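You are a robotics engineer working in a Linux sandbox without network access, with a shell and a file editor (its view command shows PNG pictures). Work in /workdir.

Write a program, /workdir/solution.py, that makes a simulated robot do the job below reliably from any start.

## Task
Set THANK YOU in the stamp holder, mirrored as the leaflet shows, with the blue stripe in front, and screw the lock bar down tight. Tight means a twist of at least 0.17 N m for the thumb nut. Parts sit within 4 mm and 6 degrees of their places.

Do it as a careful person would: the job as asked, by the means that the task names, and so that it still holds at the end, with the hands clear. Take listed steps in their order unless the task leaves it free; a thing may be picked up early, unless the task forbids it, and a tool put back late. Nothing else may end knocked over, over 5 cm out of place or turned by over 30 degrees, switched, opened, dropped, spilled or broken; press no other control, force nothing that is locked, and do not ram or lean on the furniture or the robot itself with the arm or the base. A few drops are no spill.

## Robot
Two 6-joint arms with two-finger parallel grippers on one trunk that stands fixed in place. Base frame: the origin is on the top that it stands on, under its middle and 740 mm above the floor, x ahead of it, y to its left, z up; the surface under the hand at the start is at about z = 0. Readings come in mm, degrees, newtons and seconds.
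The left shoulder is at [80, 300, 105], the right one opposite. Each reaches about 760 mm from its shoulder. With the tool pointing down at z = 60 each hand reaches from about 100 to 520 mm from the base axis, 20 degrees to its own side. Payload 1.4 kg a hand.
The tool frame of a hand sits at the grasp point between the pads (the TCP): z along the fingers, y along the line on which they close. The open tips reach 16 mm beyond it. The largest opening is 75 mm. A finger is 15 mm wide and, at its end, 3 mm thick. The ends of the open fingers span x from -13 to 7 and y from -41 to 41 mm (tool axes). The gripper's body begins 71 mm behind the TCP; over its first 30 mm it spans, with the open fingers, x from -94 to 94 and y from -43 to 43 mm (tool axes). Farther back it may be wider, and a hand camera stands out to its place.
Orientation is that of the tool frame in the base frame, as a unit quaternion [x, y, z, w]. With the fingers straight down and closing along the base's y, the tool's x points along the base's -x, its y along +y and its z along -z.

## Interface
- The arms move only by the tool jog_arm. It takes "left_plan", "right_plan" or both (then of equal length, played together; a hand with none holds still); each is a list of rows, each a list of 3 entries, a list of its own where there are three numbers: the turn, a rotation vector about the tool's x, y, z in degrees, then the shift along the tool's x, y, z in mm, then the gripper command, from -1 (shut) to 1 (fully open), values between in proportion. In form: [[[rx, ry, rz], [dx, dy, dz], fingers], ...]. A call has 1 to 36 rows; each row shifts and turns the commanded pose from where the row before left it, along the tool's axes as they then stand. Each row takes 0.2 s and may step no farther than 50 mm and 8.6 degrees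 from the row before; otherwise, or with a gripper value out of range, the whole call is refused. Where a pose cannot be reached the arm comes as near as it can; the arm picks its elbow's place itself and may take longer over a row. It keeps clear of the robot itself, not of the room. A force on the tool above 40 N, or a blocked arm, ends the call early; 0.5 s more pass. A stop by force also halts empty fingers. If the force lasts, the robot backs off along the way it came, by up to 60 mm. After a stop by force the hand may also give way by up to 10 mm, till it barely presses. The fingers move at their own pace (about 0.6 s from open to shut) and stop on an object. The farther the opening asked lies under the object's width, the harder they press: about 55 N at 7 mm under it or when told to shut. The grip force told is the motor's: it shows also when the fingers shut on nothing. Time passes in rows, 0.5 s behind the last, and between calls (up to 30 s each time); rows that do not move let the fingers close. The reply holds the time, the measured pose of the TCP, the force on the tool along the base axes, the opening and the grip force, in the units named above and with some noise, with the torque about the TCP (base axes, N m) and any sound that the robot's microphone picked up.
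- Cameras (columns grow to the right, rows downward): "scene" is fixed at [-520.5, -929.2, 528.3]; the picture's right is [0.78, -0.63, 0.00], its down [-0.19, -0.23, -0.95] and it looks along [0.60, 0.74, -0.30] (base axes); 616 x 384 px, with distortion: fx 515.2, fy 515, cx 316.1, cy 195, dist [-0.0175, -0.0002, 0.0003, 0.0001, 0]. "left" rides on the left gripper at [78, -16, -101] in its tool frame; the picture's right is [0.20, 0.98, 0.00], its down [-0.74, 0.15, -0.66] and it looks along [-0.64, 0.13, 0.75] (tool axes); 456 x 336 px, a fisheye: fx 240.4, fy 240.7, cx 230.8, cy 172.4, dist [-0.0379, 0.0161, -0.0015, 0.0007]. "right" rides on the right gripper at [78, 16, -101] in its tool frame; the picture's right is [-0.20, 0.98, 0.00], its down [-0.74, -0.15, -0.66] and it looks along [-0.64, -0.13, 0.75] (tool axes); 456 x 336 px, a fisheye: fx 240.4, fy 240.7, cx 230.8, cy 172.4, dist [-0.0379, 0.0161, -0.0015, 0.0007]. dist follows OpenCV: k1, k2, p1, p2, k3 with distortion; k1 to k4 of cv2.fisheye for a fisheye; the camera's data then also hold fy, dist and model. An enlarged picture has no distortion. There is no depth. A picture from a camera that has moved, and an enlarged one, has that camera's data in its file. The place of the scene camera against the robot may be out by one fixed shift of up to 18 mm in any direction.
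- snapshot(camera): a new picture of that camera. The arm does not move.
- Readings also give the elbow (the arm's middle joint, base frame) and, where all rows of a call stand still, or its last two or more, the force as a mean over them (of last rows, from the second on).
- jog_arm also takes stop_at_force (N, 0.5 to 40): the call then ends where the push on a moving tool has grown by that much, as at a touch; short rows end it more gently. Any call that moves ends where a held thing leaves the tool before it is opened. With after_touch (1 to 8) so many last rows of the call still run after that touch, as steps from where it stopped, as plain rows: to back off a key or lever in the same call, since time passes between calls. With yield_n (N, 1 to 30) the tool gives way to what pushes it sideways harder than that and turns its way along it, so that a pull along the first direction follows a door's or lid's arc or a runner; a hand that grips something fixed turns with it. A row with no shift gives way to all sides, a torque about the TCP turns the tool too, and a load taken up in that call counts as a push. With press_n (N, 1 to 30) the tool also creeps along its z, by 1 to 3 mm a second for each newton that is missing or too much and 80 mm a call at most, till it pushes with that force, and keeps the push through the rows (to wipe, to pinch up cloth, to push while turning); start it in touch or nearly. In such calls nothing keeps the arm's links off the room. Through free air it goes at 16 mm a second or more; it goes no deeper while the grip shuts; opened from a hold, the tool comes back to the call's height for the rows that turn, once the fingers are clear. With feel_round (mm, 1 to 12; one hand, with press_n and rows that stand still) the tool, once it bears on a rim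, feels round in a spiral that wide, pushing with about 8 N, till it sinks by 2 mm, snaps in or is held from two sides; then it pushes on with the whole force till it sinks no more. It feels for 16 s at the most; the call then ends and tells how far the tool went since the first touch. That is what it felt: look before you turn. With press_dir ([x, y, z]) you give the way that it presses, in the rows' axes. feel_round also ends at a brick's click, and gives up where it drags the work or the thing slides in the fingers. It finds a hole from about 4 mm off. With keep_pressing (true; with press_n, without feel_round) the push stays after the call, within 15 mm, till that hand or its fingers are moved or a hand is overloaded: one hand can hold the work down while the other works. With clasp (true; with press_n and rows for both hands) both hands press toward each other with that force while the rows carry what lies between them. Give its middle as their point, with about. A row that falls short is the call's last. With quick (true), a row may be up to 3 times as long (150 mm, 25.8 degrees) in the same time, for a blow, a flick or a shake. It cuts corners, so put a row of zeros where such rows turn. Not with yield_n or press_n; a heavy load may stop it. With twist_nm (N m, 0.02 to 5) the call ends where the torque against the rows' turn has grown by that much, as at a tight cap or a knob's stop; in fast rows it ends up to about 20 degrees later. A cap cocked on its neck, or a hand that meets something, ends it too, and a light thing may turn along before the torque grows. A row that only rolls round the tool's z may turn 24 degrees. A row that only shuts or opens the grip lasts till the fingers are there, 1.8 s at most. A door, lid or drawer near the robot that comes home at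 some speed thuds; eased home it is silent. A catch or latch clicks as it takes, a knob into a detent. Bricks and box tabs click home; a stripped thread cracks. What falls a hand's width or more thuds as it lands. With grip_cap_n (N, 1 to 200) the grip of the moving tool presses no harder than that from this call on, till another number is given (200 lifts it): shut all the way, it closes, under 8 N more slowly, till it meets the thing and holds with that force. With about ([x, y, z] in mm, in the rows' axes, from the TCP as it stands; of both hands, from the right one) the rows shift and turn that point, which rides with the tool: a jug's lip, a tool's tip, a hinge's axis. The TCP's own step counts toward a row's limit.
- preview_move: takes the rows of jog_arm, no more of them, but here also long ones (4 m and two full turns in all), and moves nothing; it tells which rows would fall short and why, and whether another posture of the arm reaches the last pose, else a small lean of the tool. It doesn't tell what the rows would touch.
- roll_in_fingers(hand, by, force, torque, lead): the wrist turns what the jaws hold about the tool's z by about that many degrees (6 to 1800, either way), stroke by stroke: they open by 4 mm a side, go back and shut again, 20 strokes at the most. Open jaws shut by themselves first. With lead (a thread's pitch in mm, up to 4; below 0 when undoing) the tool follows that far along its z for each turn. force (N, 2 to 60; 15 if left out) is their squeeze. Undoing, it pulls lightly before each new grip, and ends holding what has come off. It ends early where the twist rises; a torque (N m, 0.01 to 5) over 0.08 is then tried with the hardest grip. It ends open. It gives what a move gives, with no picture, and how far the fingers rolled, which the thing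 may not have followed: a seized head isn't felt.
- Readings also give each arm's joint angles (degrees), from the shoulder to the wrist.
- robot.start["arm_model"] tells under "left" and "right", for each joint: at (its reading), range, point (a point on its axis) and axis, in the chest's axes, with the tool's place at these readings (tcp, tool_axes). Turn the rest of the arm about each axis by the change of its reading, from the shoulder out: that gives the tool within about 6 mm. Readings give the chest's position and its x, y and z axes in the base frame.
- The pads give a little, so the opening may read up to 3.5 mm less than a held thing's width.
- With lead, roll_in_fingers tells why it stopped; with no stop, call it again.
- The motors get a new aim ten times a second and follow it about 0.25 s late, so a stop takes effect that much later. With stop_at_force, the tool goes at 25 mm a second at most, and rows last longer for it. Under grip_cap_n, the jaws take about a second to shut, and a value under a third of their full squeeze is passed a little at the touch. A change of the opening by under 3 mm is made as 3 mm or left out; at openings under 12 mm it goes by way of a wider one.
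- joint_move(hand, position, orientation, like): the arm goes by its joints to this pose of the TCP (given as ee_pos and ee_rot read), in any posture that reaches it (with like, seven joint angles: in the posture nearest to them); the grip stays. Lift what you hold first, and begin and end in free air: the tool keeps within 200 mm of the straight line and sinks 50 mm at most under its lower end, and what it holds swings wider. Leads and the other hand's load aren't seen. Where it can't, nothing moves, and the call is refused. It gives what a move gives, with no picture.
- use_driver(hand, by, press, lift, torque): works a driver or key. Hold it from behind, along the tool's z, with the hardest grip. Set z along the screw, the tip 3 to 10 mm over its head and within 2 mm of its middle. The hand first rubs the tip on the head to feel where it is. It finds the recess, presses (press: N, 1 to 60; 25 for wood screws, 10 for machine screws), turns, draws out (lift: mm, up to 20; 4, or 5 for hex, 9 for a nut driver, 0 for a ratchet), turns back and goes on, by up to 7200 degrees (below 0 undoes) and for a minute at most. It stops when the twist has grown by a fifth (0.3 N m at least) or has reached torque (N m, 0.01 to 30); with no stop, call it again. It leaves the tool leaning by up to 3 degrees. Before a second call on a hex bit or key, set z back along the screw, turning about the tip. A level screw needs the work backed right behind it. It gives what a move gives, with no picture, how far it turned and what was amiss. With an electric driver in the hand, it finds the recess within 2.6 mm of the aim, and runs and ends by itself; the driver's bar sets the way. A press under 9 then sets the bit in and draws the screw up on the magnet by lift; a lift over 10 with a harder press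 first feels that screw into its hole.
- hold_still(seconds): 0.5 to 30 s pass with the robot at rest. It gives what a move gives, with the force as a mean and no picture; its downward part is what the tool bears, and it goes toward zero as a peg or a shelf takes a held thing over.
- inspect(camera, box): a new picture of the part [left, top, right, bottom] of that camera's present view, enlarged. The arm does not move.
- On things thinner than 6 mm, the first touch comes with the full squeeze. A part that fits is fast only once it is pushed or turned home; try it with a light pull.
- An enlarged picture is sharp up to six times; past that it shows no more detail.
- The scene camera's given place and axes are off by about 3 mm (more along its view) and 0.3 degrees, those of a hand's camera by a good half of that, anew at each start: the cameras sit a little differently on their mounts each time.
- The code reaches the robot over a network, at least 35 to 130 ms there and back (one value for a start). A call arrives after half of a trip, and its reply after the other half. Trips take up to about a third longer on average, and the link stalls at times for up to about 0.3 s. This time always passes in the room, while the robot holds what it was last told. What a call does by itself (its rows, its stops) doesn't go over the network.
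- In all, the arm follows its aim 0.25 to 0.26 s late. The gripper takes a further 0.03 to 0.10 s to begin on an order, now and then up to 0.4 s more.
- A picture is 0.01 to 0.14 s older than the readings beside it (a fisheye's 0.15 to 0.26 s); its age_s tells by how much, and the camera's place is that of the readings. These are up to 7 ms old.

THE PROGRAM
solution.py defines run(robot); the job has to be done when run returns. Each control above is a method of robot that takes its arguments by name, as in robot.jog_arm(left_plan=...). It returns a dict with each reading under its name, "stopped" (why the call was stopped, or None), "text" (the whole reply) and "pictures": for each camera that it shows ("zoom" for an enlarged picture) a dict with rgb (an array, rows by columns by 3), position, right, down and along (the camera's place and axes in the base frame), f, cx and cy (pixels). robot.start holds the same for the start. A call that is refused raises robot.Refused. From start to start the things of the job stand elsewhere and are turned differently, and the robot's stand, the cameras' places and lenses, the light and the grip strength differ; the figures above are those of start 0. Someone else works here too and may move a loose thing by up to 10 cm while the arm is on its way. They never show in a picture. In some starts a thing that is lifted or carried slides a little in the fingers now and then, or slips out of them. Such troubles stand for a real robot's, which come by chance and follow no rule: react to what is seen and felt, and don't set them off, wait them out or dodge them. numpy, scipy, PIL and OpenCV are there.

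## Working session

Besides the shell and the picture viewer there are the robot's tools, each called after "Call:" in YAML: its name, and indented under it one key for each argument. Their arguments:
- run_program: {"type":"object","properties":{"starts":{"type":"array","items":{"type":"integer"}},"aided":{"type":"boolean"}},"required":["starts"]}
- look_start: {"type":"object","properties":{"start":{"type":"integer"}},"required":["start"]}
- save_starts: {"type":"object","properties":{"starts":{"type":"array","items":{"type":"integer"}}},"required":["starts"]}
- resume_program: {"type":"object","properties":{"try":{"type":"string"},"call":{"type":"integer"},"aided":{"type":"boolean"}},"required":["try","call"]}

Start 0 reads:
clock: 0.0
left_ee_pos: [398.7, 294.0, 112.4]
left_ee_rot: [-0.003, 1.0, -0.007, -0.003]
left_force: [-1.1, -0.1, -0.1]
left_ft_torque: [0.02, 0.01, -0.01]
left_gripper_width: 74.9
left_grasp_force: 0.1
left_joint angles: [0.5, 25.2, 0.0, 76.7, 78.5, 89.2, 0.8]
left_elbow: [191.8, 299.2, 344.0]
right_ee_pos: [398.2, -293.7, 121.3]
right_ee_rot: [0.004, 1.0, 0.006, -0.01]
right_force: [0.2, 1.0, 1.1]
right_ft_torque: [0.01, -0.03, -0.01]
right_gripper_width: 74.9
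right_grasp_force: 0.0
right_joint angles: [0.6, 25.8, 0.0, 73.8, 81.4, 89.3, 1.1]
right_elbow: [194.8, -298.9, 343.1]
chest position: [-0.2, 0.0, 105.1]
chest axes: [[1.0, 0.0, 0.0], [0.0, 1.0, 0.0], [0.0, 0.0, 1.0]]
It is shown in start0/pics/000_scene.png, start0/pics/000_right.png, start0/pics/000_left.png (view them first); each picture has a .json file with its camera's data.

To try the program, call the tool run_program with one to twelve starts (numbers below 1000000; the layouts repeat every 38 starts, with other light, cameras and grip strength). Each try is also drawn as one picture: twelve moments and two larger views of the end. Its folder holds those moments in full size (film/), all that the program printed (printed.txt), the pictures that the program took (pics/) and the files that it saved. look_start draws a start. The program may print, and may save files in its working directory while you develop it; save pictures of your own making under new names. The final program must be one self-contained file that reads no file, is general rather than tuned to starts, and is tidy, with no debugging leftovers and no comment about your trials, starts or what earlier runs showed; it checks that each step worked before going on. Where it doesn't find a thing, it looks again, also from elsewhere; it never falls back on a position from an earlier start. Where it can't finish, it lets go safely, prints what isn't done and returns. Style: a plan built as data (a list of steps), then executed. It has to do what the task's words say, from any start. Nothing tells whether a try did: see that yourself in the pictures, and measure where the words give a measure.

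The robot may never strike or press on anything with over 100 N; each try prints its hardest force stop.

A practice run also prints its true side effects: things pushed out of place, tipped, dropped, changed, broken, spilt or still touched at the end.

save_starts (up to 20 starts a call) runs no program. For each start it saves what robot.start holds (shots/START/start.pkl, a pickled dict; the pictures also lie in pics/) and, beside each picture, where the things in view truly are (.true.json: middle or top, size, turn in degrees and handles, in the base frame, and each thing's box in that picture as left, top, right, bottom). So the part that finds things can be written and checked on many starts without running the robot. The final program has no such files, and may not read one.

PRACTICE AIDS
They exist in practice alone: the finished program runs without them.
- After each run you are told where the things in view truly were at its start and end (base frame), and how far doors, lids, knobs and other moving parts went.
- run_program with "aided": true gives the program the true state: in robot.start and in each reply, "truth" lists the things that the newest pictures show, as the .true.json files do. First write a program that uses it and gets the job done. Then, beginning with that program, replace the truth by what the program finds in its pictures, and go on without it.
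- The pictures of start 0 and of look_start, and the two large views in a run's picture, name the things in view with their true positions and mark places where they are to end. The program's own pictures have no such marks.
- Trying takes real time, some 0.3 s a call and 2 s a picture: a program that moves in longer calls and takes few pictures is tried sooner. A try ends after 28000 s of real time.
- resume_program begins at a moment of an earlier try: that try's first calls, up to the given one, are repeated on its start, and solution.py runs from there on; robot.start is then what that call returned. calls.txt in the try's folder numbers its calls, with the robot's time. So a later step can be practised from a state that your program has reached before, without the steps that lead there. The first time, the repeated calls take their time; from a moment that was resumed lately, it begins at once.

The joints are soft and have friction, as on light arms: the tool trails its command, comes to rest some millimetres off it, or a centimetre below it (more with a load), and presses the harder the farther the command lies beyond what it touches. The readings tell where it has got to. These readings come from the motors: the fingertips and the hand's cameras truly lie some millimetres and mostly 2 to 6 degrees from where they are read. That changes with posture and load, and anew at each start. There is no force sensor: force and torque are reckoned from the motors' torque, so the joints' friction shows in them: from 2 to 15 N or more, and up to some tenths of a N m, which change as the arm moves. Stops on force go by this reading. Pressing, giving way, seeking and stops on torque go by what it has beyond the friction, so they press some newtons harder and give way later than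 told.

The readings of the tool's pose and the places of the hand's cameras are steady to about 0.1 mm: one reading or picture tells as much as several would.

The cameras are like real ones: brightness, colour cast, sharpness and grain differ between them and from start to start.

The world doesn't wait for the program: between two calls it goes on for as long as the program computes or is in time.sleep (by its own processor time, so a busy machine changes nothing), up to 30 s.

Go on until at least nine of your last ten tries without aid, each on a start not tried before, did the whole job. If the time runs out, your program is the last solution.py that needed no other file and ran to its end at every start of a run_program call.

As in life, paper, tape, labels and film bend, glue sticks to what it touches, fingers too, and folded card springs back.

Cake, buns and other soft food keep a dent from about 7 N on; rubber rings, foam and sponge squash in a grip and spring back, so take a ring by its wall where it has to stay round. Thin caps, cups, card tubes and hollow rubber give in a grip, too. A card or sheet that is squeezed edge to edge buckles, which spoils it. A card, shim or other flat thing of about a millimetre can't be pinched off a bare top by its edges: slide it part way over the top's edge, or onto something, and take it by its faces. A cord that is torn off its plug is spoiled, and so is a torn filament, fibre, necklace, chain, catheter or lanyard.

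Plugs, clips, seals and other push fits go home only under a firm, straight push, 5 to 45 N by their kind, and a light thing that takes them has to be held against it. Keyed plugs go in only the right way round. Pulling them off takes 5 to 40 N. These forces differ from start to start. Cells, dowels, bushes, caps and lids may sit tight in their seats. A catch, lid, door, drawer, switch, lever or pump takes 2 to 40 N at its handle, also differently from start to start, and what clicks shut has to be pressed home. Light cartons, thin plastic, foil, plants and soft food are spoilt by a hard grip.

```bash
cd /workdir; ls -laR . | head -60; for f in start0/pics/*.json; do echo $f; cat $f; echo; done; nproc; free -g; python3 -c "import cv2, scipy, numpy; print(cv2.__version__, scipy.__version__, numpy.__version__)"
```

```text
.:
total 16
drwxr-xr-x  4 agent agent 4096 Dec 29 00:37 .
drwxr-xr-x 22 root  root  4096 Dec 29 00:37 ..
drwxr-xr-x  2 agent agent 4096 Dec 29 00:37 pics
drwxr-xr-x  3 agent agent 4096 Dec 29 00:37 start0

./pics:
total 8
drwxr-xr-x 2 agent agent 4096 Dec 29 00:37 .
drwxr-xr-x 4 agent agent 4096 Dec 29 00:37 ..

./start0:
total 12
drwxr-xr-x 3 agent agent 4096 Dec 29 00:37 .
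drwxr-xr-x 4 agent agent 4096 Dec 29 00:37 ..
drwxr-xr-x 2 agent agent 4096 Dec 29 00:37 pics

./start0/pics:
total 776
drwxr-xr-x 2 agent agent   4096 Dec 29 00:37 .
drwxr-xr-x 3 agent agent   4096 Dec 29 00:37 ..
-rw-r--r-- 1 agent agent    271 Jan  1  1970 000_left.json
-rw-r--r-- 1 agent agent 226457 Jan  1  1970 000_left.png
-rw-r--r-- 1 agent agent    272 Jan  1  1970 000_right.json
-rw-r--r-- 1 agent agent 219619 Jan  1  1970 000_right.png
-rw-r--r-- 1 agent agent    276 Jan  1  1970 000_scene.json
-rw-r--r-- 1 agent agent 322829 Jan  1  1970 000_scene.png
start0/pics/000_left.json
{"position": [321.1, 278.8, 214.6], "right": [-0.207, 0.9783, -0.012], "down": [0.7425, 0.1651, 0.6492], "along": [0.6371, 0.1255, -0.7605], "f": 240.4, "cx": 230.8, "cy": 172.4, "fy": 240.7, "dist": [-0.0379, 0.0161, -0.0015, 0.0007], "model": "fisheye", "age_s": 0.191}
start0/pics/000_right.json
{"position": [323.1, -278.5, 224.4], "right": [0.2118, 0.9773, 0.009], "down": [0.7487, -0.1682, 0.6412], "along": [0.6282, -0.129, -0.7673], "f": 240.4, "cx": 230.8, "cy": 172.4, "fy": 240.7, "dist": [-0.0379, 0.0161, -0.0015, 0.0007], "model": "fisheye", "age_s": 0.223}
start0/pics/000_scene.json
{"position": [-520.5, -929.2, 528.3], "right": [0.7762, -0.6305, 0.0], "down": [-0.1895, -0.2333, -0.9538], "along": [0.6013, 0.7403, -0.3006], "f": 515.2, "cx": 316.1, "cy": 195.0, "fy": 515.0, "dist": [-0.0175, -0.0002, 0.0003, 0.0001, 0], "model": "radial", "age_s": 0.025}
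2
               total        used        free      shared  buff/cache   available
Mem:               3           0           3           0           0           3
Swap:              0           0           0
4.12.0 1.16.1 2.3.5
```

View /workdir/start0/pics/000_scene.png

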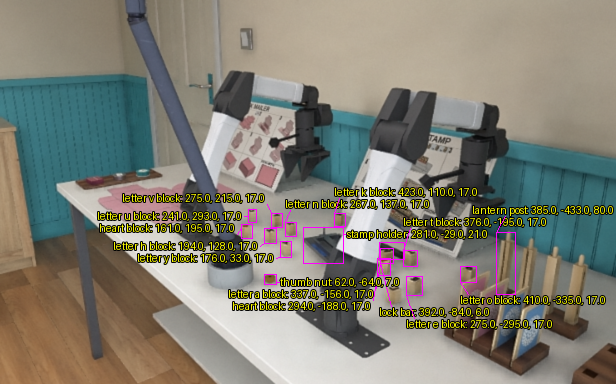

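View /workdir/start0/pics/000_right.png

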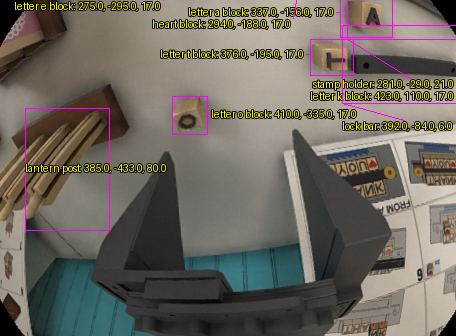

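View /workdir/start0/pics/000_left.png

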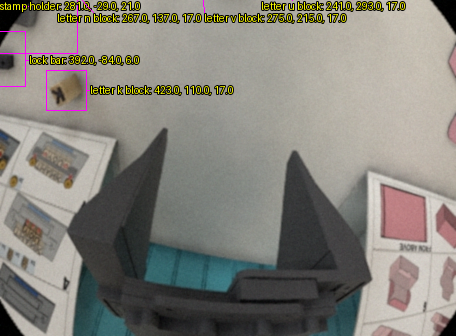

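Call:
save_starts:
  starts: [0,1,2,3,4,5,6,7,8,9,10,11,12,13,14,15,16,17,18,19]

```text
shots/0: start.pkl, pics/000_scene.true.json, pics/000_right.true.json, pics/000_left.true.json
shots/1: start.pkl, pics/000_scene.true.json, pics/000_right.true.json, pics/000_left.true.json
shots/2: start.pkl, pics/000_scene.true.json, pics/000_right.true.json, pics/000_left.true.json
shots/3: start.pkl, pics/000_scene.true.json, pics/000_right.true.json, pics/000_left.true.json
shots/4: start.pkl, pics/000_scene.true.json, pics/000_right.true.json, pics/000_left.true.json
shots/5: start.pkl, pics/000_scene.true.json, pics/000_right.true.json, pics/000_left.true.json
shots/6: start.pkl, pics/000_scene.true.json, pics/000_right.true.json, pics/000_left.true.json
shots/7: start.pkl, pics/000_scene.true.json, pics/000_right.true.json, pics/000_left.true.json
shots/8: start.pkl, pics/000_scene.true.json, pics/000_right.true.json, pics/000_left.true.json
shots/9: start.pkl, pics/000_scene.true.json, pics/000_right.true.json, pics/000_left.true.json
shots/10: start.pkl, pics/000_scene.true.json, pics/000_right.true.json, pics/000_left.true.json
shots/11: start.pkl, pics/000_scene.true.json, pics/000_right.true.json, pics/000_left.true.json
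shots/12: start.pkl, pics/000_scene.true.json, pics/000_right.true.json, pics/000_left.true.json
shots/13: start.pkl, pics/000_scene.true.json, pics/000_right.true.json, pics/000_left.true.json
shots/14: start.pkl, pics/000_scene.true.json, pics/000_right.true.json, pics/000_left.true.json
shots/15: start.pkl, pics/000_scene.true.json, pics/000_right.true.json, pics/000_left.true.json
shots/16: start.pkl, pics/000_scene.true.json, pics/000_right.true.json, pics/000_left.true.json
shots/17: start.pkl, pics/000_scene.true.json, pics/000_right.true.json, pics/000_left.true.json
shots/18: start.pkl, pics/000_scene.true.json, pics/000_right.true.json, pics/000_left.true.json
shots/19: start.pkl, pics/000_scene.true.json, pics/000_right.true.json, pics/000_left.true.json
```

Call:
look_start:
  start: 1

```text
clock: 0.0
left_ee_pos: [398.2, 293.3, 113.3]
left_ee_rot: [-0.005, 1.0, -0.007, -0.004]
left_force: [0.5, -0.4, -0.6]
left_ft_torque: [-0.02, 0.01, 0.02]
left_gripper_width: 75.1
left_grasp_force: 0.1
left_joint angles: [0.6, 25.0, 0.0, 76.6, 78.7, 89.2, 1.1]
left_elbow: [191.9, 299.1, 343.9]
right_ee_pos: [398.8, -294.5, 122.1]
right_ee_rot: [-0.01, 1.0, 0.006, -0.007]
right_force: [0.7, -0.2, -0.7]
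right_ft_torque: [-0.01, 0.01, 0.01]
right_gripper_width: 75.1
right_grasp_force: 0.0
right_joint angles: [0.7, 25.8, 0.0, 73.7, 81.4, 89.3, -0.4]
right_elbow: [194.9, -298.0, 343.1]
chest position: [0.2, 0.3, 104.9]
chest axes: [[1.0, 0.0, 0.0], [0.0, 1.0, 0.0], [0.0, 0.0, 1.0]]
pictures: runs/002_start1/pics/000_scene.png, runs/002_start1/pics/000_right.png, runs/002_start1/pics/000_left.png
```

```bash
cd /workdir; ls shots/0 shots/0/pics; cat shots/0/pics/000_scene.true.json; python3 -c "
import pickle
d=pickle.load(open('shots/0/start.pkl','rb'))
for k,v in d.items():
    if k=='pictures':
        for c,p in v.items(): print(c,{a:(b if a!='rgb' else b.shape) for a,b in p.items()})
    else: print(k,repr(v))
"
```

```text
shots/0:
pics
start.pkl

shots/0/pics:
000_left.json
000_left.png
000_left.true.json
000_right.json
000_right.png
000_right.true.json
000_scene.json
000_scene.png
000_scene.true.json
{"time_s": 0.0, "things": [{"name": "stamp holder", "centre": [281.0, -29.0, 21.0], "size": [180.0, 97.0, 42.0], "yaw": -105.0, "tilt": 0, "foot_top_z": [0.0, 42.0], "box": [303, 227, 343, 263]}, {"name": "letter t block", "centre": [376.0, -195.0, 17.0], "size": [20.0, 24.0, 33.0], "yaw": 177.0, "tilt": 0, "foot_top_z": [0.0, 33.0], "box": [403, 250, 417, 266]}, {"name": "letter h block", "centre": [194.0, 128.0, 17.0], "size": [20.0, 24.0, 33.0], "yaw": -5.0, "tilt": 0, "foot_top_z": [0.0, 33.0], "box": [264, 228, 276, 243]}, {"name": "letter a block", "centre": [337.0, -156.0, 17.0], "size": [20.0, 24.0, 33.0], "yaw": 85.0, "tilt": 0, "foot_top_z": [0.0, 33.0], "box": [380, 248, 393, 263]}, {"name": "letter n block", "centre": [267.0, 137.0, 17.0], "size": [20.0, 24.0, 33.0], "yaw": 168.0, "tilt": 0, "foot_top_z": [0.0, 33.0], "box": [285, 222, 296, 236]}, {"name":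 "letter k block", "centre": [423.0, 110.0, 17.0], "size": [20.0, 24.0, 33.0], "yaw": 116.0, "tilt": 0, "foot_top_z": [0.0, 33.0], "box": [334, 213, 345, 226]}, {"name": "heart block", "centre": [161.0, 195.0, 17.0], "size": [20.0, 24.0, 33.0], "yaw": -11.0, "tilt": 0, "foot_top_z": [0.0, 33.0], "box": [241, 224, 252, 238]}, {"name": "letter y block", "centre": [176.0, 33.0, 17.0], "size": [20.0, 24.0, 33.0], "yaw": -17.0, "tilt": 0, "foot_top_z": [0.0, 33.0], "box": [280, 241, 291, 257]}, {"name": "letter o block", "centre": [410.0, -335.0, 17.0], "size": [20.0, 24.0, 33.0], "yaw": 3.0, "tilt": 0, "foot_top_z": [0.0, 33.0], "box": [460, 266, 476, 282]}, {"name": "letter u block", "centre": [241.0, 293.0, 17.0], "size": [20.0, 24.0, 33.0], "yaw": -25.0, "tilt": 0, "foot_top_z": [0.0, 33.0], "box": [248, 209, 256, 222]}, {"name": "heart block", "centre": [294.0, -188.0, 17.0], "size": [20.0, 24.0, 33.0], "yaw": 23.0, "tilt": 0, "foot_top_z": [0.0, 33.0], "box": [377, 258, 390, 275]}, {"name": "lock bar", "centre": [392.0, -84.0, 6.0], "size": [164.0, 18.0, 12.0], "yaw": -92.0, "tilt": 0, "foot_top_z": [0.0, 12.0], "box": [379, 242, 404, 259]}, {"name": "thumb nut", "centre": [62.0, -64.0, 7.0], "size": [25.0, 25.0, 13.0], "yaw": 60.0, "tilt": 0, "foot_top_z": [0.0, 13.0], "box": [264, 274, 276, 284]}, {"name": "lantern post", "centre": [385.0, -433.0, 80.0], "size": [18.0, 18.0, 149.0], "yaw": 90.0, "tilt": 0, "foot_top_z": [5.0, 154.0], "box": [496, 232, 515, 294]}, {"name": "letter e block", "centre": [275.0, -295.0, 17.0], "size": [20.0, 24.0, 33.0], "yaw": -87.0, "tilt": 0, "foot_top_z": [0.0, 33.0], "box": [406, 276, 422, 295]}, {"name": "letter v block", "centre": [275.0, 215.0, 17.0], "size": [20.0, 24.0, 33.0], "yaw": -89.0, "tilt": 0, "foot_top_z": [0.0, 33.0], "box":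 [271, 213, 282, 227]}]}stopped None
text 'clock: 0.0\nleft_ee_pos: [398.7, 294.0, 112.4]\nleft_ee_rot: [-0.003, 1.0, -0.007, -0.003]\nleft_force: [-1.1, -0.1, -0.1]\nleft_ft_torque: [0.02, 0.01, -0.01]\nleft_gripper_width: 74.9\nleft_grasp_force: 0.1\nleft_joint angles: [0.5, 25.2, 0.0, 76.7, 78.5, 89.2, 0.8]\nleft_elbow: [191.8, 299.2, 344.0]\nright_ee_pos: [398.2, -293.7, 121.3]\nright_ee_rot: [0.004, 1.0, 0.006, -0.01]\nright_force: [0.2, 1.0, 1.1]\nright_ft_torque: [0.01, -0.03, -0.01]\nright_gripper_width: 74.9\nright_grasp_force: 0.0\nright_joint angles: [0.6, 25.8, 0.0, 73.8, 81.4, 89.3, 1.1]\nright_elbow: [194.8, -298.9, 343.1]\nchest position: [-0.2, 0.0, 105.1]\nchest axes: [[1.0, 0.0, 0.0], [0.0, 1.0, 0.0], [0.0, 0.0, 1.0]]'
clock 0.0
left_ee_pos [398.7, 294.0, 112.4]
left_ee_rot [-0.003, 1.0, -0.007, -0.003]
left_force [-1.1, -0.1, -0.1]
left_ft_torque [0.02, 0.01, -0.01]
left_gripper_width 74.9
left_grasp_force 0.1
left_joint angles [0.5, 25.2, 0.0, 76.7, 78.5, 89.2, 0.8]
left_elbow [191.8, 299.2, 344.0]
right_ee_pos [398.2, -293.7, 121.3]
right_ee_rot [0.004, 1.0, 0.006, -0.01]
right_force [0.2, 1.0, 1.1]
right_ft_torque [0.01, -0.03, -0.01]
right_gripper_width 74.9
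right_grasp_force 0.0
right_joint angles [0.6, 25.8, 0.0, 73.8, 81.4, 89.3, 1.1]
right_elbow [194.8, -298.9, 343.1]
chest position [-0.2, 0.0, 105.1]
chest axes [[1.0, 0.0, 0.0], [0.0, 1.0, 0.0], [0.0, 0.0, 1.0]]
scene {'position': array([-520.5, -929.2,  528.3]), 'right': array([ 0.7762, -0.6305,  0.    ]), 'down': array([-0.1895, -0.2333, -0.9538]), 'along': array([ 0.6013,  0.7403, -0.3006]), 'f': 515.2, 'cx': 316.1, 'cy': 195.0, 'fy': 515.0, 'dist': array([-0.0175, -0.0002,  0.0003,  0.0001,  0.    ]), 'model': 'radial', 'age_s': 0.025, 'rgb': (384, 616, 3)}
right {'position': array([ 323.1, -278.5,  224.4]), 'right': array([0.2118, 0.9773, 0.009 ]), 'down': array([ 0.7487, -0.1682,  0.6412]), 'along': array([ 0.6282, -0.129 , -0.7673]), 'f': 240.4, 'cx': 230.8, 'cy': 172.4, 'fy': 240.7, 'dist': array([-0.0379,  0.0161, -0.0015,  0.0007]), 'model': 'fisheye', 'age_s': 0.223, 'rgb': (336, 456, 3)}
left {'position': array([321.1, 278.8, 214.6]), 'right': array([-0.207 ,  0.9783, -0.012 ]), 'down': array([0.7425, 0.1651, 0.6492]), 'along': array([ 0.6371,  0.1255, -0.7605]), 'f': 240.4, 'cx': 230.8, 'cy': 172.4, 'fy': 240.7, 'dist': array([-0.0379,  0.0161, -0.0015,  0.0007]), 'model': 'fisheye', 'age_s': 0.191, 'rgb': (336, 456, 3)}
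arm_model {'left': {'at': [0.51, 25.15, 0.0, 76.73, 78.54, 89.2, 0.82], 'range': [[-148.0, 173.0], [-88.0, 118.0], [0.0, 0.0], [2.0, 175.0], [-88.0, 88.0], [2.0, 178.0], [-118.0, 118.0]], 'point': [[60.0, 300.0, -40.9], [80.0, 299.8, 0.0], [80.0, 299.8, 0.0], [192.2, 298.8, 239.0], [444.3, 296.5, 247.3], [483.2, 296.2, 173.0], [443.5, 296.1, 138.0]], 'axis': [[0.0, 0.0, -1.0], [0.0089, 1.0, 0.0], [0.0, 0.0, 0.0], [0.0089, 1.0, 0.0], [0.0089, 1.0, 0.0], [0.9999, -0.0089, -0.0074], [0.0076, 0.014, 0.9999]], 'slides': [False, False, False, False, False, False, False], 'tcp': [398.5, 294.0, 7.3], 'tool_axes': [[-1.0, -0.0054, 0.0076], [-0.0055, 0.9999, -0.0139], [-0.0076, -0.014, -0.9999]]}, 'right': {'at': [0.61, 25.85, 0.0, 73.79, 81.41, 89.27, 1.06], 'range': [[-148.0, 173.0], [-88.0, 118.0], [0.0, 0.0], [2.0, 175.0], [-88.0, 88.0], [2.0, 178.0], [-118.0, 118.0]], 'point': [[60.0, -300.0, -40.9], [80.0, -299.8, 0.0], [80.0, -299.8, 0.0], [195.1, -298.5, 237.6], [446.7, -295.9, 255.7], [484.8, -295.5, 181.0], [444.7, -295.4, 146.5]], 'axis': [[0.0, 0.0, 1.0], [-0.0107, 0.9999, 0.0], [0.0, 0.0, 0.0], [-0.0107, 0.9999, 0.0], [-0.0107, 0.9999, 0.0], [-0.9998, -0.0107, 0.0183], [-0.0184, 0.0125, -0.9998]], 'slides': [False, False, False, False, False, False, False], 'tcp': [398.3, -293.5, 16.3], 'tool_axes': [[-0.9998, 0.0079, 0.0185], [0.0081, 0.9999, 0.0124], [-0.0184, 0.0125, -0.9998]]}}
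```

View /workdir/runs/002_start1/pics/000_scene.png

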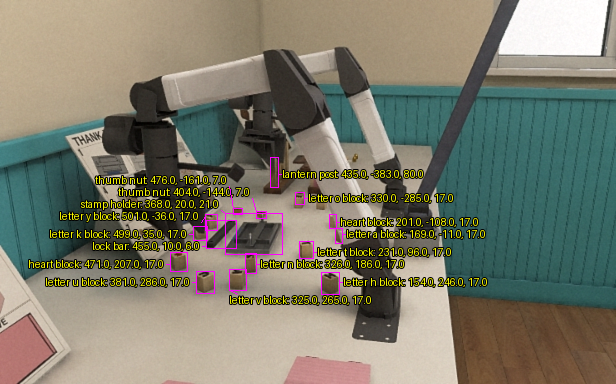

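```bash
cd /workdir; cat > tab.py <<'E'
import json,sys,glob,pickle
for s in map(int,sys.argv[1:]):
    T={}
    for c in ['scene','left','right']:
        for t in json.load(open(f'shots/{s}/pics/000_{c}.true.json'))['things']:
            T[(t['name'],tuple(t['centre']))]=t
    d=pickle.load(open(f'shots/{s}/start.pkl','rb'))
    print('==',s,d['pictures']['scene']['position'],d['pictures']['scene']['f'],d['pictures']['scene']['rgb'].shape,d['pictures']['left']['f'],d['pictures']['left']['rgb'].shape, d['left_ee_pos'],d['right_ee_pos'])
    print('; '.join(f"{k[0].replace('letter ','').replace(' block','')} {int(t['centre'][0])},{int(t['centre'][1])},{int(t['centre'][2])} y{int(t['yaw'])}"+(f" tilt{t['tilt']}" if t['tilt'] else '')+(f" {t['size']}" if 'block' not in k[0] or t['size']!=[20,24,33] else '') for k,t in sorted(T.items())))
E
python3 tab.py $(seq 0 19)
```

```text
== 0 [-520.5 -929.2  528.3] 515.2 (384, 616, 3) 240.4 (336, 456, 3) [398.7, 294.0, 112.4] [398.2, -293.7, 121.3]
heart 161,195,17 y-11; heart 294,-188,17 y23; lantern post 385,-433,80 y90 [18.0, 18.0, 149.0]; a 337,-156,17 y85; e 275,-295,17 y-87; h 194,128,17 y-5; k 423,110,17 y116; n 267,137,17 y168; o 410,-335,17 y3; t 376,-195,17 y177; u 241,293,17 y-25; v 275,215,17 y-89; y 176,33,17 y-17; lock bar 392,-84,6 y-92 [164.0, 18.0, 12.0]; stamp holder 281,-29,21 y-105 [180.0, 97.0, 42.0]; thumb nut 62,-64,7 y60 [25.0, 25.0, 13.0]
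== 1 [  18.6 1108.6  431.6] 515.2 (384, 616, 3) 240.4 (336, 456, 3) [398.2, 293.3, 113.3] [398.8, -294.5, 122.1]
heart 201,-108,17 y169; heart 471,207,17 y138; lantern post 435,-383,80 y90 [18.0, 18.0, 149.0]; a 169,-11,17 y137; h 154,246,17 y-128; k 499,35,17 y131; n 326,186,17 y-161; o 330,-285,17 y110; t 231,96,17 y121; u 381,286,17 y-30; v 325,265,17 y-89; y 501,-36,17 y-129; lock bar 455,10,6 y-88 [164.0, 18.0, 12.0]; stamp holder 368,20,21 y96 [180.0, 97.0, 42.0]; thumb nut 404,-144,7 y-138 [25.0, 25.0, 13.0]; thumb nut 476,-161,7 y-42 [25.0, 25.0, 13.0]
== 2 [ 131.6  -13.5 1000.4] 390.8 (384, 616, 3) 240.4 (336, 456, 3) [398.3, 293.5, 112.8] [397.5, -294.0, 122.0]
heart 168,145,17 y-86; heart 200,311,17 y57; lantern post 435,-383,80 y90 [18.0, 18.0, 149.0]; a 392,-115,17 y-168; h 395,299,17 y131; k 424,151,17 y38; n 233,-80,17 y-108; o 149,-134,17 y48; t 348,-326,17 y63; u 197,-13,17 y-86; v 325,265,17 y-89; y 455,-190,17 y177; lock bar 464,-40,6 y87 [164.0, 18.0, 12.0]; stamp holder 331,49,21 y-81 [180.0, 97.0, 42.0]; thumb nut 282,-99,7 y132 [25.0, 25.0, 13.0]; thumb nut 481,75,7 y62 [25.0, 25.0, 13.0]
== 3 [-526.7 -835.3  395.7] 515.2 (384, 616, 3) 240.4 (336, 456, 3) [397.8, 293.3, 118.5] [399.0, -292.8, 124.9]
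heart 216,124,17 y103; heart 286,-25,17 y6; lantern post 434,-285,80 y90 tilt1 [18.0, 18.0, 149.0]; lantern post 435,-341,80 y90 tilt8 [18.0, 18.0, 149.0]; a 527,-131,17 y-157; h 453,381,17 y100; k 414,147,17 y-45; n 254,299,17 y-129; o 234,245,17 y-7; t 427,7,17 y-112; u 371,-75,17 y-94; y 157,56,17 y150; lock bar 478,193,6 y102 [164.0, 18.0, 12.0]; stamp holder 309,106,21 y-90 [180.0, 97.0, 42.0]; thumb nut 169,178,7 y13 [25.0, 25.0, 13.0]; thumb nut 171,-100,7 y-147 [25.0, 25.0, 13.0]
== 4 [-583.3 -821.6  418. ] 515.2 (384, 616, 3) 240.4 (336, 456, 3) [397.8, 292.5, 106.4] [397.6, -294.2, 121.4]
heart 248,129,17 y78; lantern post 385,-431,80 y90 [18.0, 18.0, 149.0]; lantern post 385,-383,80 y90 [18.0, 18.0, 149.0]; a 277,-135,17 y-134; h 269,207,17 y90; k 104,-62,17 y-28; n 352,257,17 y-15; o 378,-225,17 y-36; t 151,45,17 y79; u 154,85,17 y-177; v 275,265,17 y-89; y 309,-190,17 y132; lock bar 404,51,6 y69 [164.0, 18.0, 12.0]; stamp holder 294,5,21 y-93 [180.0, 97.0, 42.0]; thumb nut 159,-80,7 y-24 [25.0, 25.0, 13.0]; thumb nut 203,81,7 y142 [25.0, 25.0, 13.0]
== 5 [   37.2 -1081.3   429.1] 515.2 (384, 616, 3) 240.4 (336, 456, 3) [398.5, 293.7, 119.1] [398.4, -293.8, 127.6]
heart 240,202,17 y87; heart 285,194,17 y97; lantern post 435,-383,80 y90 [18.0, 18.0, 149.0]; a 414,-26,17 y106; e 325,-245,17 y-87; h 406,232,17 y-45; k 406,181,17 y-93; n 247,-47,17 y43; o 47,-94,17 y-5; u 201,-5,17 y119; v 325,265,17 y-89; y 209,-133,17 y-167; lock bar 455,10,6 y-88 [164.0, 18.0, 12.0]; stamp holder 336,10,21 y-90 [180.0, 97.0, 42.0]; thumb nut 276,-138,7 y-131 [25.0, 25.0, 13.0]; thumb nut 355,-144,7 y127 [25.0, 25.0, 13.0]
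== 6 [ -588.3 -1242.9   686. ] 515.2 (384, 616, 3) 240.4 (336, 456, 3) [398.6, 293.0, 113.5] [398.3, -293.1, 121.2]
heart 203,336,17 y75; heart 387,148,17 y-153; lantern post 335,-431,80 y90 [18.0, 18.0, 149.0]; lantern post 335,-383,80 y90 [18.0, 18.0, 149.0]; a 300,-125,17 y-64; h 149,14,17 y-124; k 127,183,17 y51; o 99,-46,17 y161; t 0,-124,17 y81; u 210,170,17 y-158; v 225,265,17 y-89; y 135,66,17 y124; lock bar 373,22,6 y-103 [164.0, 18.0, 12.0]; stamp holder 258,47,21 y-89 [180.0, 97.0, 42.0]; thumb nut 25,-79,7 y39 [25.0, 25.0, 13.0]; thumb nut 316,-198,7 y-121 [25.0, 25.0, 13.0]
== 7 [ 32.3   1.9 983.3] 514.4 (384, 616, 3) 240.4 (336, 456, 3) [397.5, 293.7, 113.1] [398.6, -294.6, 121.5]
heart 262,149,17 y102; heart 286,-162,17 y39; lantern post 435,-383,80 y90 [18.0, 18.0, 149.0]; a 196,226,17 y159; h 452,131,17 y-114; k 242,-11,17 y14; n 313,160,17 y-15; o 405,-262,17 y-166; t 425,-150,17 y-177; u 234,305,17 y163; v 325,265,17 y-89; y 146,-48,17 y149; lock bar 446,-34,6 y100 [164.0, 18.0, 12.0]; stamp holder 339,-2,21 y-97 [180.0, 97.0, 42.0]; thumb nut 130,24,7 y71 [25.0, 25.0, 13.0]; thumb nut 238,48,7 y99 [25.0, 25.0, 13.0]
== 8 [-532.5 -994.5  530.4] 515.2 (384, 616, 3) 240.4 (336, 456, 3) [398.9, 292.8, 116.1] [399.1, -293.3, 122.9]
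heart 78,-23,17 y135; heart 283,173,17 y-50; lantern post 385,-433,80 y90 [18.0, 18.0, 149.0]; a 244,-208,17 y91; e 275,-295,17 y-87; h 107,-130,17 y-31; k 189,-68,17 y-37; n 125,-72,17 y117; t 170,-18,17 y173; u 373,125,17 y15; v 275,215,17 y-89; y 288,-165,17 y174; lock bar 414,-139,6 y-99 [164.0, 18.0, 12.0]; stamp holder 292,-26,21 y-100 [180.0, 97.0, 42.0]; thumb nut 198,76,7 y71 [25.0, 25.0, 13.0]; thumb nut 329,-352,7 y60 [25.0, 25.0, 13.0]
== 9 [ 53.3 163.  931.4] 430.9 (384, 616, 3) 240.4 (336, 456, 3) [399.4, 293.1, 110.2] [389.7, -220.2, 126.5]
heart 109,51,17 y-7; heart 292,154,17 y-97; lantern post 385,-333,80 y90 [18.0, 18.0, 149.0]; a 225,-119,17 y112; h 111,135,17 y-26; k 338,182,17 y64; n 408,246,17 y-119; o 43,-104,17 y117; t 416,-83,17 y-168; u 254,196,17 y127; v 275,315,17 y-89; y 404,-142,17 y-178; lock bar 391,30,6 y57 [164.0, 18.0, 12.0]; stamp holder 261,19,21 y-97 [180.0, 97.0, 42.0]; thumb nut 123,-119,7 y-177 [25.0, 25.0, 13.0]; thumb nut 356,-221,7 y26 [25.0, 25.0, 13.0]
== 10 [-365.4  561.7  454.8] 515.2 (384, 616, 3) 240.4 (336, 456, 3) [398.6, 293.0, 124.4] [396.2, -294.3, 125.4]
heart 109,134,17 y160; heart 458,189,17 y-2; lantern post 435,-433,80 y90 [18.0, 18.0, 149.0]; a 225,-65,17 y49; e 325,-295,17 y-87; k 288,135,17 y-82; n 139,-67,17 y-86; o 325,-211,17 y177; t 448,111,17 y113; u 174,27,17 y129; v 325,215,17 y-89; y 164,-186,17 y58; lock bar 454,-73,6 y-96 [164.0, 18.0, 12.0]; stamp holder 333,-20,21 y-87 [180.0, 97.0, 42.0]; thumb nut 275,-246,7 y57 [25.0, 25.0, 13.0]; thumb nut 380,-164,7 y62 [25.0, 25.0, 13.0]
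== 11 [-754.3 1115.8  739.3] 515.2 (384, 616, 3) 240.4 (336, 456, 3) [398.2, 292.9, 113.2] [397.8, -293.7, 121.5]
heart 129,136,17 y14; heart 202,109,17 y38; lantern post 435,-383,80 y90 [18.0, 18.0, 149.0]; a 468,-195,17 y42; e 325,-245,17 y-87; h 361,218,17 y-124; n 234,-18,17 y-44; o 182,-117,17 y39; t 386,-133,17 y-68; u 427,-22,17 y150; v 325,265,17 y-89; y 260,-125,17 y6; lock bar 480,-38,6 y-97 [164.0, 18.0, 12.0]; stamp holder 337,-3,21 y-86 [180.0, 97.0, 42.0]; thumb nut 143,-14,7 y-13 [25.0, 25.0, 13.0]; thumb nut 321,163,7 y141 [25.0, 25.0, 13.0]
== 12 [-578.6  760.1  533.1] 515.2 (384, 616, 3) 240.4 (336, 456, 3) [397.8, 293.3, 112.1] [397.9, -293.3, 120.8]
heart 173,56,17 y94; heart 408,174,17 y160; lantern post 435,-383,80 y90 [18.0, 18.0, 149.0]; a 173,-105,17 y105; h 256,168,17 y8; k 290,-93,17 y-175; n 466,187,17 y-47; o 413,-230,17 y-158; t 434,-82,17 y98; u 232,69,17 y-37; v 325,265,17 y-89; y 332,-192,17 y28; lock bar 475,41,6 y97 [164.0, 18.0, 12.0]; stamp holder 352,41,21 y-98 [180.0, 97.0, 42.0]; thumb nut 208,-54,7 y129 [25.0, 25.0, 13.0]; thumb nut 285,-150,7 y90 [25.0, 25.0, 13.0]
== 13 [-73.8 875.2 434.8] 515.2 (384, 616, 3) 240.4 (336, 456, 3) [397.8, 293.5, 124.0] [388.3, -218.9, 124.1]
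heart 267,256,17 y-52; heart 488,110,17 y119; lantern post 435,-333,80 y90 [18.0, 18.0, 149.0]; a 212,202,17 y29; e 325,-195,17 y-87; h 222,126,17 y-11; k 244,314,17 y-115; n 235,7,17 y-117; o 71,-129,17 y-137; t 246,72,17 y104; v 325,315,17 y-89; y 510,-198,17 y76; lock bar 455,-38,6 y-84 [164.0, 18.0, 12.0]; stamp holder 352,47,21 y-84 [180.0, 97.0, 42.0]; thumb nut 176,-142,7 y-125 [25.0, 25.0, 13.0]; thumb nut 475,229,7 y-4 [25.0, 25.0, 13.0]
== 14 [ -50.8 -139.7  948.2] 464.1 (384, 616, 3) 240.4 (336, 456, 3) [398.2, 293.5, 113.2] [397.9, -293.7, 121.9]
heart 172,-168,17 y-123; heart 381,227,17 y-96; lantern post 335,-431,80 y90 [18.0, 18.0, 149.0]; lantern post 335,-383,80 y90 [18.0, 18.0, 149.0]; a 290,-169,17 y106; h 126,139,17 y-150; k 235,308,17 y-176; n 278,248,17 y66; o 83,-77,17 y-123; t 267,-121,17 y-160; u 179,163,17 y0; y 389,-161,17 y-135; lock bar 355,-20,6 y-81 [164.0, 18.0, 12.0]; stamp holder 236,10,21 y-90 [180.0, 97.0, 42.0]; thumb nut 206,-115,7 y63 [25.0, 25.0, 13.0]; thumb nut 381,108,7 y144 [25.0, 25.0, 13.0]
== 15 [-526.9  843.2  533.6] 515.2 (384, 616, 3) 240.4 (336, 456, 3) [399.0, 294.0, 113.3] [398.1, -294.5, 121.2]
heart 323,218,17 y-121; heart 495,142,17 y-41; lantern post 435,-383,80 y90 [18.0, 18.0, 149.0]; a 481,26,17 y-171; e 325,-245,17 y-87; k 269,281,17 y95; n 440,172,17 y27; o 394,-166,17 y62; t 376,145,17 y111; u 129,31,17 y87; v 325,265,17 y-89; y 491,-123,17 y-100; lock bar 440,42,6 y-93 [164.0, 18.0, 12.0]; stamp holder 345,6,21 y-92 [180.0, 97.0, 42.0]; thumb nut 192,64,7 y-57 [25.0, 25.0, 13.0]; thumb nut 224,-107,7 y-163 [25.0, 25.0, 13.0]
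== 16 [-66.9  74.5 963.9] 385.4 (384, 616, 3) 240.4 (336, 456, 3) [398.1, 293.0, 113.4] [388.6, -220.1, 121.8]
heart 227,289,17 y90; heart 493,46,17 y148; a 138,-28,17 y149; e 325,-195,17 y-87; h 177,60,17 y-13; k 336,259,17 y126; n 287,227,17 y-103; o 208,-44,17 y-113; t 262,164,17 y118; u 123,135,17 y125; v 325,315,17 y-89; y 260,-31,17 y-139; lock bar 450,164,6 y-67 [164.0, 18.0, 12.0]; stamp holder 345,94,21 y-91 [180.0, 97.0, 42.0]; thumb nut 177,161,7 y-100 [25.0, 25.0, 13.0]; thumb nut 487,-99,7 y16 [25.0, 25.0, 13.0]
== 17 [-120.5    5.2 1002.3] 362.6 (384, 616, 3) 240.4 (336, 456, 3) [398.4, 293.5, 122.9] [398.3, -294.1, 123.3]
heart 57,159,17 y124; heart 463,241,17 y-132; lantern post 435,-383,80 y90 [18.0, 18.0, 149.0]; a 484,-121,17 y-135; h 321,210,17 y-43; k 265,207,17 y47; n 290,305,17 y-171; o 149,-107,17 y39; t 462,137,17 y-118; u 268,-129,17 y-163; v 325,265,17 y-89; y 244,-21,17 y156; lock bar 466,-16,6 y-125 [164.0, 18.0, 12.0]; stamp holder 341,32,21 y-92 [180.0, 97.0, 42.0]; thumb nut 142,2,7 y59 [25.0, 25.0, 13.0]; thumb nut 410,-280,7 y51 [25.0, 25.0, 13.0]
== 18 [-307.1 -561.2  530.3] 515.2 (384, 616, 3) 240.4 (336, 456, 3) [396.9, 293.2, 111.7] [399.1, -294.0, 120.9]
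heart 169,196,17 y34; heart 202,111,17 y153; lantern post 435,-383,80 y90 [18.0, 18.0, 149.0]; a 147,76,17 y60; h 134,294,17 y32; k 260,320,17 y-111; n 270,199,17 y26; o 379,-213,17 y-141; t 333,-101,17 y122; u 245,-132,17 y-113; v 325,265,17 y-89; y 281,-72,17 y-81; lock bar 440,-50,6 y-114 [164.0, 18.0, 12.0]; stamp holder 315,69,21 y89 [180.0, 97.0, 42.0]; thumb nut 450,-191,7 y158 [25.0, 25.0, 13.0]; thumb nut 556,-183,7 y4 [25.0, 25.0, 13.0]
== 19 [-415.5  950.5  624.3] 515.2 (384, 616, 3) 240.4 (336, 456, 3) [398.3, 293.3, 113.0] [398.1, -293.9, 121.4]
heart 87,-113,17 y108; heart 142,128,17 y26; lantern post 335,-431,80 y90 [18.0, 18.0, 149.0]; lantern post 335,-383,80 y90 [18.0, 18.0, 149.0]; a 88,-34,17 y56; h 323,213,17 y-177; k 377,143,17 y-172; n 233,192,17 y160; o 364,-210,17 y-178; t 47,92,17 y-95; u 125,32,17 y-19; y 228,-137,17 y-36; lock bar 360,-26,6 y-52 [164.0, 18.0, 12.0]; stamp holder 227,4,21 y-90 [180.0, 97.0, 42.0]; thumb nut 115,-171,7 y116 [25.0, 25.0, 13.0]; thumb nut 296,-152,7 y-90 [25.0, 25.0, 13.0]
```

Call:
save_starts:
  starts: [20,21,22,23,24,25,26,27,28,29,30,31,32,33,34,35,36,37]

```text
shots/20: start.pkl, pics/000_scene.true.json, pics/000_right.true.json, pics/000_left.true.json
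shots/21: start.pkl, pics/000_scene.true.json, pics/000_right.true.json, pics/000_left.true.json
shots/22: start.pkl, pics/000_scene.true.json, pics/000_right.true.json, pics/000_left.true.json
shots/23: start.pkl, pics/000_scene.true.json, pics/000_right.true.json, pics/000_left.true.json
shots/24: start.pkl, pics/000_scene.true.json, pics/000_right.true.json, pics/000_left.true.json
shots/25: start.pkl, pics/000_scene.true.json, pics/000_right.true.json, pics/000_left.true.json
shots/26: start.pkl, pics/000_scene.true.json, pics/000_right.true.json, pics/000_left.true.json
shots/27: start.pkl, pics/000_scene.true.json, pics/000_right.true.json, pics/000_left.true.json
shots/28: start.pkl, pics/000_scene.true.json, pics/000_right.true.json, pics/000_left.true.json
shots/29: start.pkl, pics/000_scene.true.json, pics/000_right.true.json, pics/000_left.true.json
shots/30: start.pkl, pics/000_scene.true.json, pics/000_right.true.json, pics/000_left.true.json
shots/31: start.pkl, pics/000_scene.true.json, pics/000_right.true.json, pics/000_left.true.json
shots/32: start.pkl, pics/000_scene.true.json, pics/000_right.true.json, pics/000_left.true.json
shots/33: start.pkl, pics/000_scene.true.json, pics/000_right.true.json, pics/000_left.true.json
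shots/34: start.pkl, pics/000_scene.true.json, pics/000_right.true.json, pics/000_left.true.json
shots/35: start.pkl, pics/000_scene.true.json, pics/000_right.true.json, pics/000_left.true.json
shots/36: start.pkl, pics/000_scene.true.json, pics/000_right.true.json, pics/000_left.true.json
shots/37: start.pkl, pics/000_scene.true.json, pics/000_right.true.json, pics/000_left.true.json
```

```bash
cd /workdir; python3 - <<'E'
import pickle,numpy as np,cv2
def sheet(ss,fn):
    ims=[]
    for s in ss:
        d=pickle.load(open(f'shots/{s}/start.pkl','rb'))
        im=d['pictures']['scene']['rgb'][:,:,::-1].copy()
        cv2.putText(im,str(s),(5,20),0,0.7,(0,0,255),2)
        ims.append(im)
    rows=[np.hstack(ims[i:i+3]) for i in range(0,len(ims),3)]
    cv2.imwrite(fn,np.vstack(rows))
sheet([2,3,4,5,6,7,8,9,10],'pics/sheet1.png')
E
python3 - <<'E'
import json,pickle,numpy as np
rows=[]
for s in range(38):
    T={}
    for c in ['scene','left','right']:
        for t in json.load(open(f'/workdir/shots/{s}/pics/000_{c}.true.json'))['things']:
            T[(t['name'],tuple(t['centre']))]=t
    d=pickle.load(open(f'/workdir/shots/{s}/start.pkl','rb'))
    h=[t for t in T.values() if t['name']=='stamp holder']
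    b=[t for t in T.values() if t['name']=='lock bar']
    print(s,d['pictures']['scene']['position'].round(),d['pictures']['scene']['f'],h[0]['centre'][:2],h[0]['yaw'],h[0]['size'],b and b[0]['centre'][:2],b and b[0]['yaw'],set(t['name'] for t in T.values() if 'block' not in t['name'])-{'stamp holder','lock bar','thumb nut','lantern post'})
    rows+=[(t['name'],*t['centre']) for t in T.values()]
import collections
for n in sorted(set(r[0] for r in rows)):
    a=np.array([r[1:] for r in rows if r[0]==n]); print(n,len(a),a.min(0),a.max(0))
E
```

```text
0 [-520. -929.  528.] 515.2 [281.0, -29.0] -105.0 [180.0, 97.0, 42.0] [392.0, -84.0] -92.0 set()
1 [  19. 1109.  432.] 515.2 [368.0, 20.0] 96.0 [180.0, 97.0, 42.0] [455.0, 10.0] -88.0 set()
2 [ 132.  -14. 1000.] 390.8 [331.0, 49.0] -81.0 [180.0, 97.0, 42.0] [464.0, -40.0] 87.0 set()
3 [-527. -835.  396.] 515.2 [309.0, 106.0] -90.0 [180.0, 97.0, 42.0] [478.0, 193.0] 102.0 set()
4 [-583. -822.  418.] 515.2 [294.0, 5.0] -93.0 [180.0, 97.0, 42.0] [404.0, 51.0] 69.0 set()
5 [   37. -1081.   429.] 515.2 [336.0, 10.0] -90.0 [180.0, 97.0, 42.0] [455.0, 10.0] -88.0 set()
6 [ -588. -1243.   686.] 515.2 [258.0, 47.0] -89.0 [180.0, 97.0, 42.0] [373.0, 22.0] -103.0 set()
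7 [ 32.   2. 983.] 514.4 [339.0, -2.0] -97.0 [180.0, 97.0, 42.0] [446.0, -34.0] 100.0 set()
8 [-532. -994.  530.] 515.2 [292.0, -26.0] -100.0 [180.0, 97.0, 42.0] [414.0, -139.0] -99.0 set()
9 [ 53. 163. 931.] 430.9 [261.0, 19.0] -97.0 [180.0, 97.0, 42.0] [391.0, 30.0] 57.0 set()
10 [-365.  562.  455.] 515.2 [333.0, -20.0] -87.0 [180.0, 97.0, 42.0] [454.0, -73.0] -96.0 set()
11 [-754. 1116.  739.] 515.2 [337.0, -3.0] -86.0 [180.0, 97.0, 42.0] [480.0, -38.0] -97.0 set()
12 [-579.  760.  533.] 515.2 [352.0, 41.0] -98.0 [180.0, 97.0, 42.0] [475.0, 41.0] 97.0 set()
13 [-74. 875. 435.] 515.2 [352.0, 47.0] -84.0 [180.0, 97.0, 42.0] [455.0, -38.0] -84.0 set()
14 [ -51. -140.  948.] 464.1 [236.0, 10.0] -90.0 [180.0, 97.0, 42.0] [355.0, -20.0] -81.0 set()
15 [-527.  843.  534.] 515.2 [345.0, 6.0] -92.0 [180.0, 97.0, 42.0] [440.0, 42.0] -93.0 set()
16 [-67.  74. 964.] 385.4 [345.0, 94.0] -91.0 [180.0, 97.0, 42.0] [450.0, 164.0] -67.0 set()
17 [-120.    5. 1002.] 362.6 [341.0, 32.0] -92.0 [180.0, 97.0, 42.0] [466.0, -16.0] -125.0 set()
18 [-307. -561.  530.] 515.2 [315.0, 69.0] 89.0 [180.0, 97.0, 42.0] [440.0, -50.0] -114.0 set()
19 [-416.  950.  624.] 515.2 [227.0, 4.0] -90.0 [180.0, 97.0, 42.0] [360.0, -26.0] -52.0 set()
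20 [-602. -800.  562.] 515.2 [363.0, 42.0] -81.0 [180.0, 97.0, 42.0] [456.0, 35.0] -93.0 set()
21 [-493.  804.  612.] 515.2 [286.0, -40.0] -90.0 [180.0, 97.0, 42.0] [429.0, -76.0] -70.0 set()
22 [-319. -716.  309.] 515.2 [338.0, 8.0] 102.0 [180.0, 97.0, 42.0] [476.0, 63.0] 92.0 set()
23 [-442. -970.  625.] 515.2 [236.0, -54.0] -90.0 [180.0, 97.0, 42.0] [368.0, -42.0] -104.0 set()
24 [-334.  565.  333.] 515.2 [357.0, 35.0] -87.0 [180.0, 97.0, 42.0] [452.0, 13.0] -92.0 set()
25 [-511.  825.  426.] 515.2 [348.0, -4.0] -95.0 [180.0, 97.0, 42.0] [443.0, 78.0] -89.0 set()
26 [ -186. -1044.   548.] 515.2 [278.0, 41.0] -93.0 [180.0, 97.0, 42.0] [386.0, -17.0] -91.0 set()
27 [   13. -1125.   478.] 515.2 [318.0, -30.0] -87.0 [180.0, 97.0, 42.0] [425.0, -72.0] -91.0 set()
28 [-331. -599.  586.] 454.2 [321.0, 482.0] 85.0 [180.0, 97.0, 42.0] [426.0, 445.0] -96.0 set()
29 [-551. -815.  520.] 515.2 [345.0, 4.0] -85.0 [180.0, 97.0, 42.0] [446.0, 65.0] 77.0 set()
30 [-346.  594.  390.] 515.2 [363.0, 23.0] 85.0 [180.0, 97.0, 42.0] [455.0, -57.0] -89.0 set()
31 [ 100. -784.  323.] 515.2 [331.0, 37.0] -1.0 [180.0, 97.0, 42.0] [478.0, 50.0] -100.0 set()
32 [-40. -51. 940.] 407.1 [323.0, -5.0] -93.0 [180.0, 97.0, 42.0] [472.0, 4.0] -104.0 set()
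33 [ 13. 142. 982.] 509.7 [335.0, 39.0] -82.0 [180.0, 97.0, 42.0] [442.0, -2.0] -84.0 set()
34 [ -90.  -33. 1039.] 401.2 [274.0, -11.0] -164.0 [180.0, 97.0, 42.0] [406.0, 79.0] -89.0 set()
35 [ -855. -1094.   477.] 515.2 [334.0, 32.0] -112.0 [180.0, 97.0, 42.0] [453.0, 120.0] -81.0 set()
36 [ 81. 738. 349.] 515.2 [351.0, -18.0] -90.0 [180.0, 97.0, 42.0] [459.0, 62.0] 89.0 set()
37 [-37. -97. 933.] 357.5 [336.0, 10.0] -90.0 [180.0, 97.0, 42.0] [451.0, -3.0] -101.0 set()
heart block 72 [   1. -217.   17.] [497. 678.  17.]
lantern post 44 [ 335. -481.   80.] [435. -77.  80.]
letter a block 38 [  88. -353.   17.] [527. 226.  17.]
letter e block 17 [ 225. -295.   17.] [ 325. -195.   17.]
letter h block 36 [ 107. -150.   17.] [458. 669.  17.]
letter k block 37 [  55. -186.   17.] [499. 655.  17.]
letter n block 37 [  78. -184.   17.] [466. 701.  17.]
letter o block 36 [  43. -335.   17.] [506. 476.  17.]
letter t block 36 [   0. -326.   17.] [499. 424.  17.]
letter u block 36 [  91. -201.   17.] [484. 625.  17.]
letter v block 31 [225. 215.  17.] [325. 715.  17.]
letter y block 38 [ 102. -327.   17.] [510. 342.  17.]
lock bar 38 [ 355. -139.    6.] [480. 445.   6.]
stamp holder 38 [227. -54.  21.] [368. 482.  21.]
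thumb nut 74 [  25. -352.    7.] [556. 368.   7.]
```

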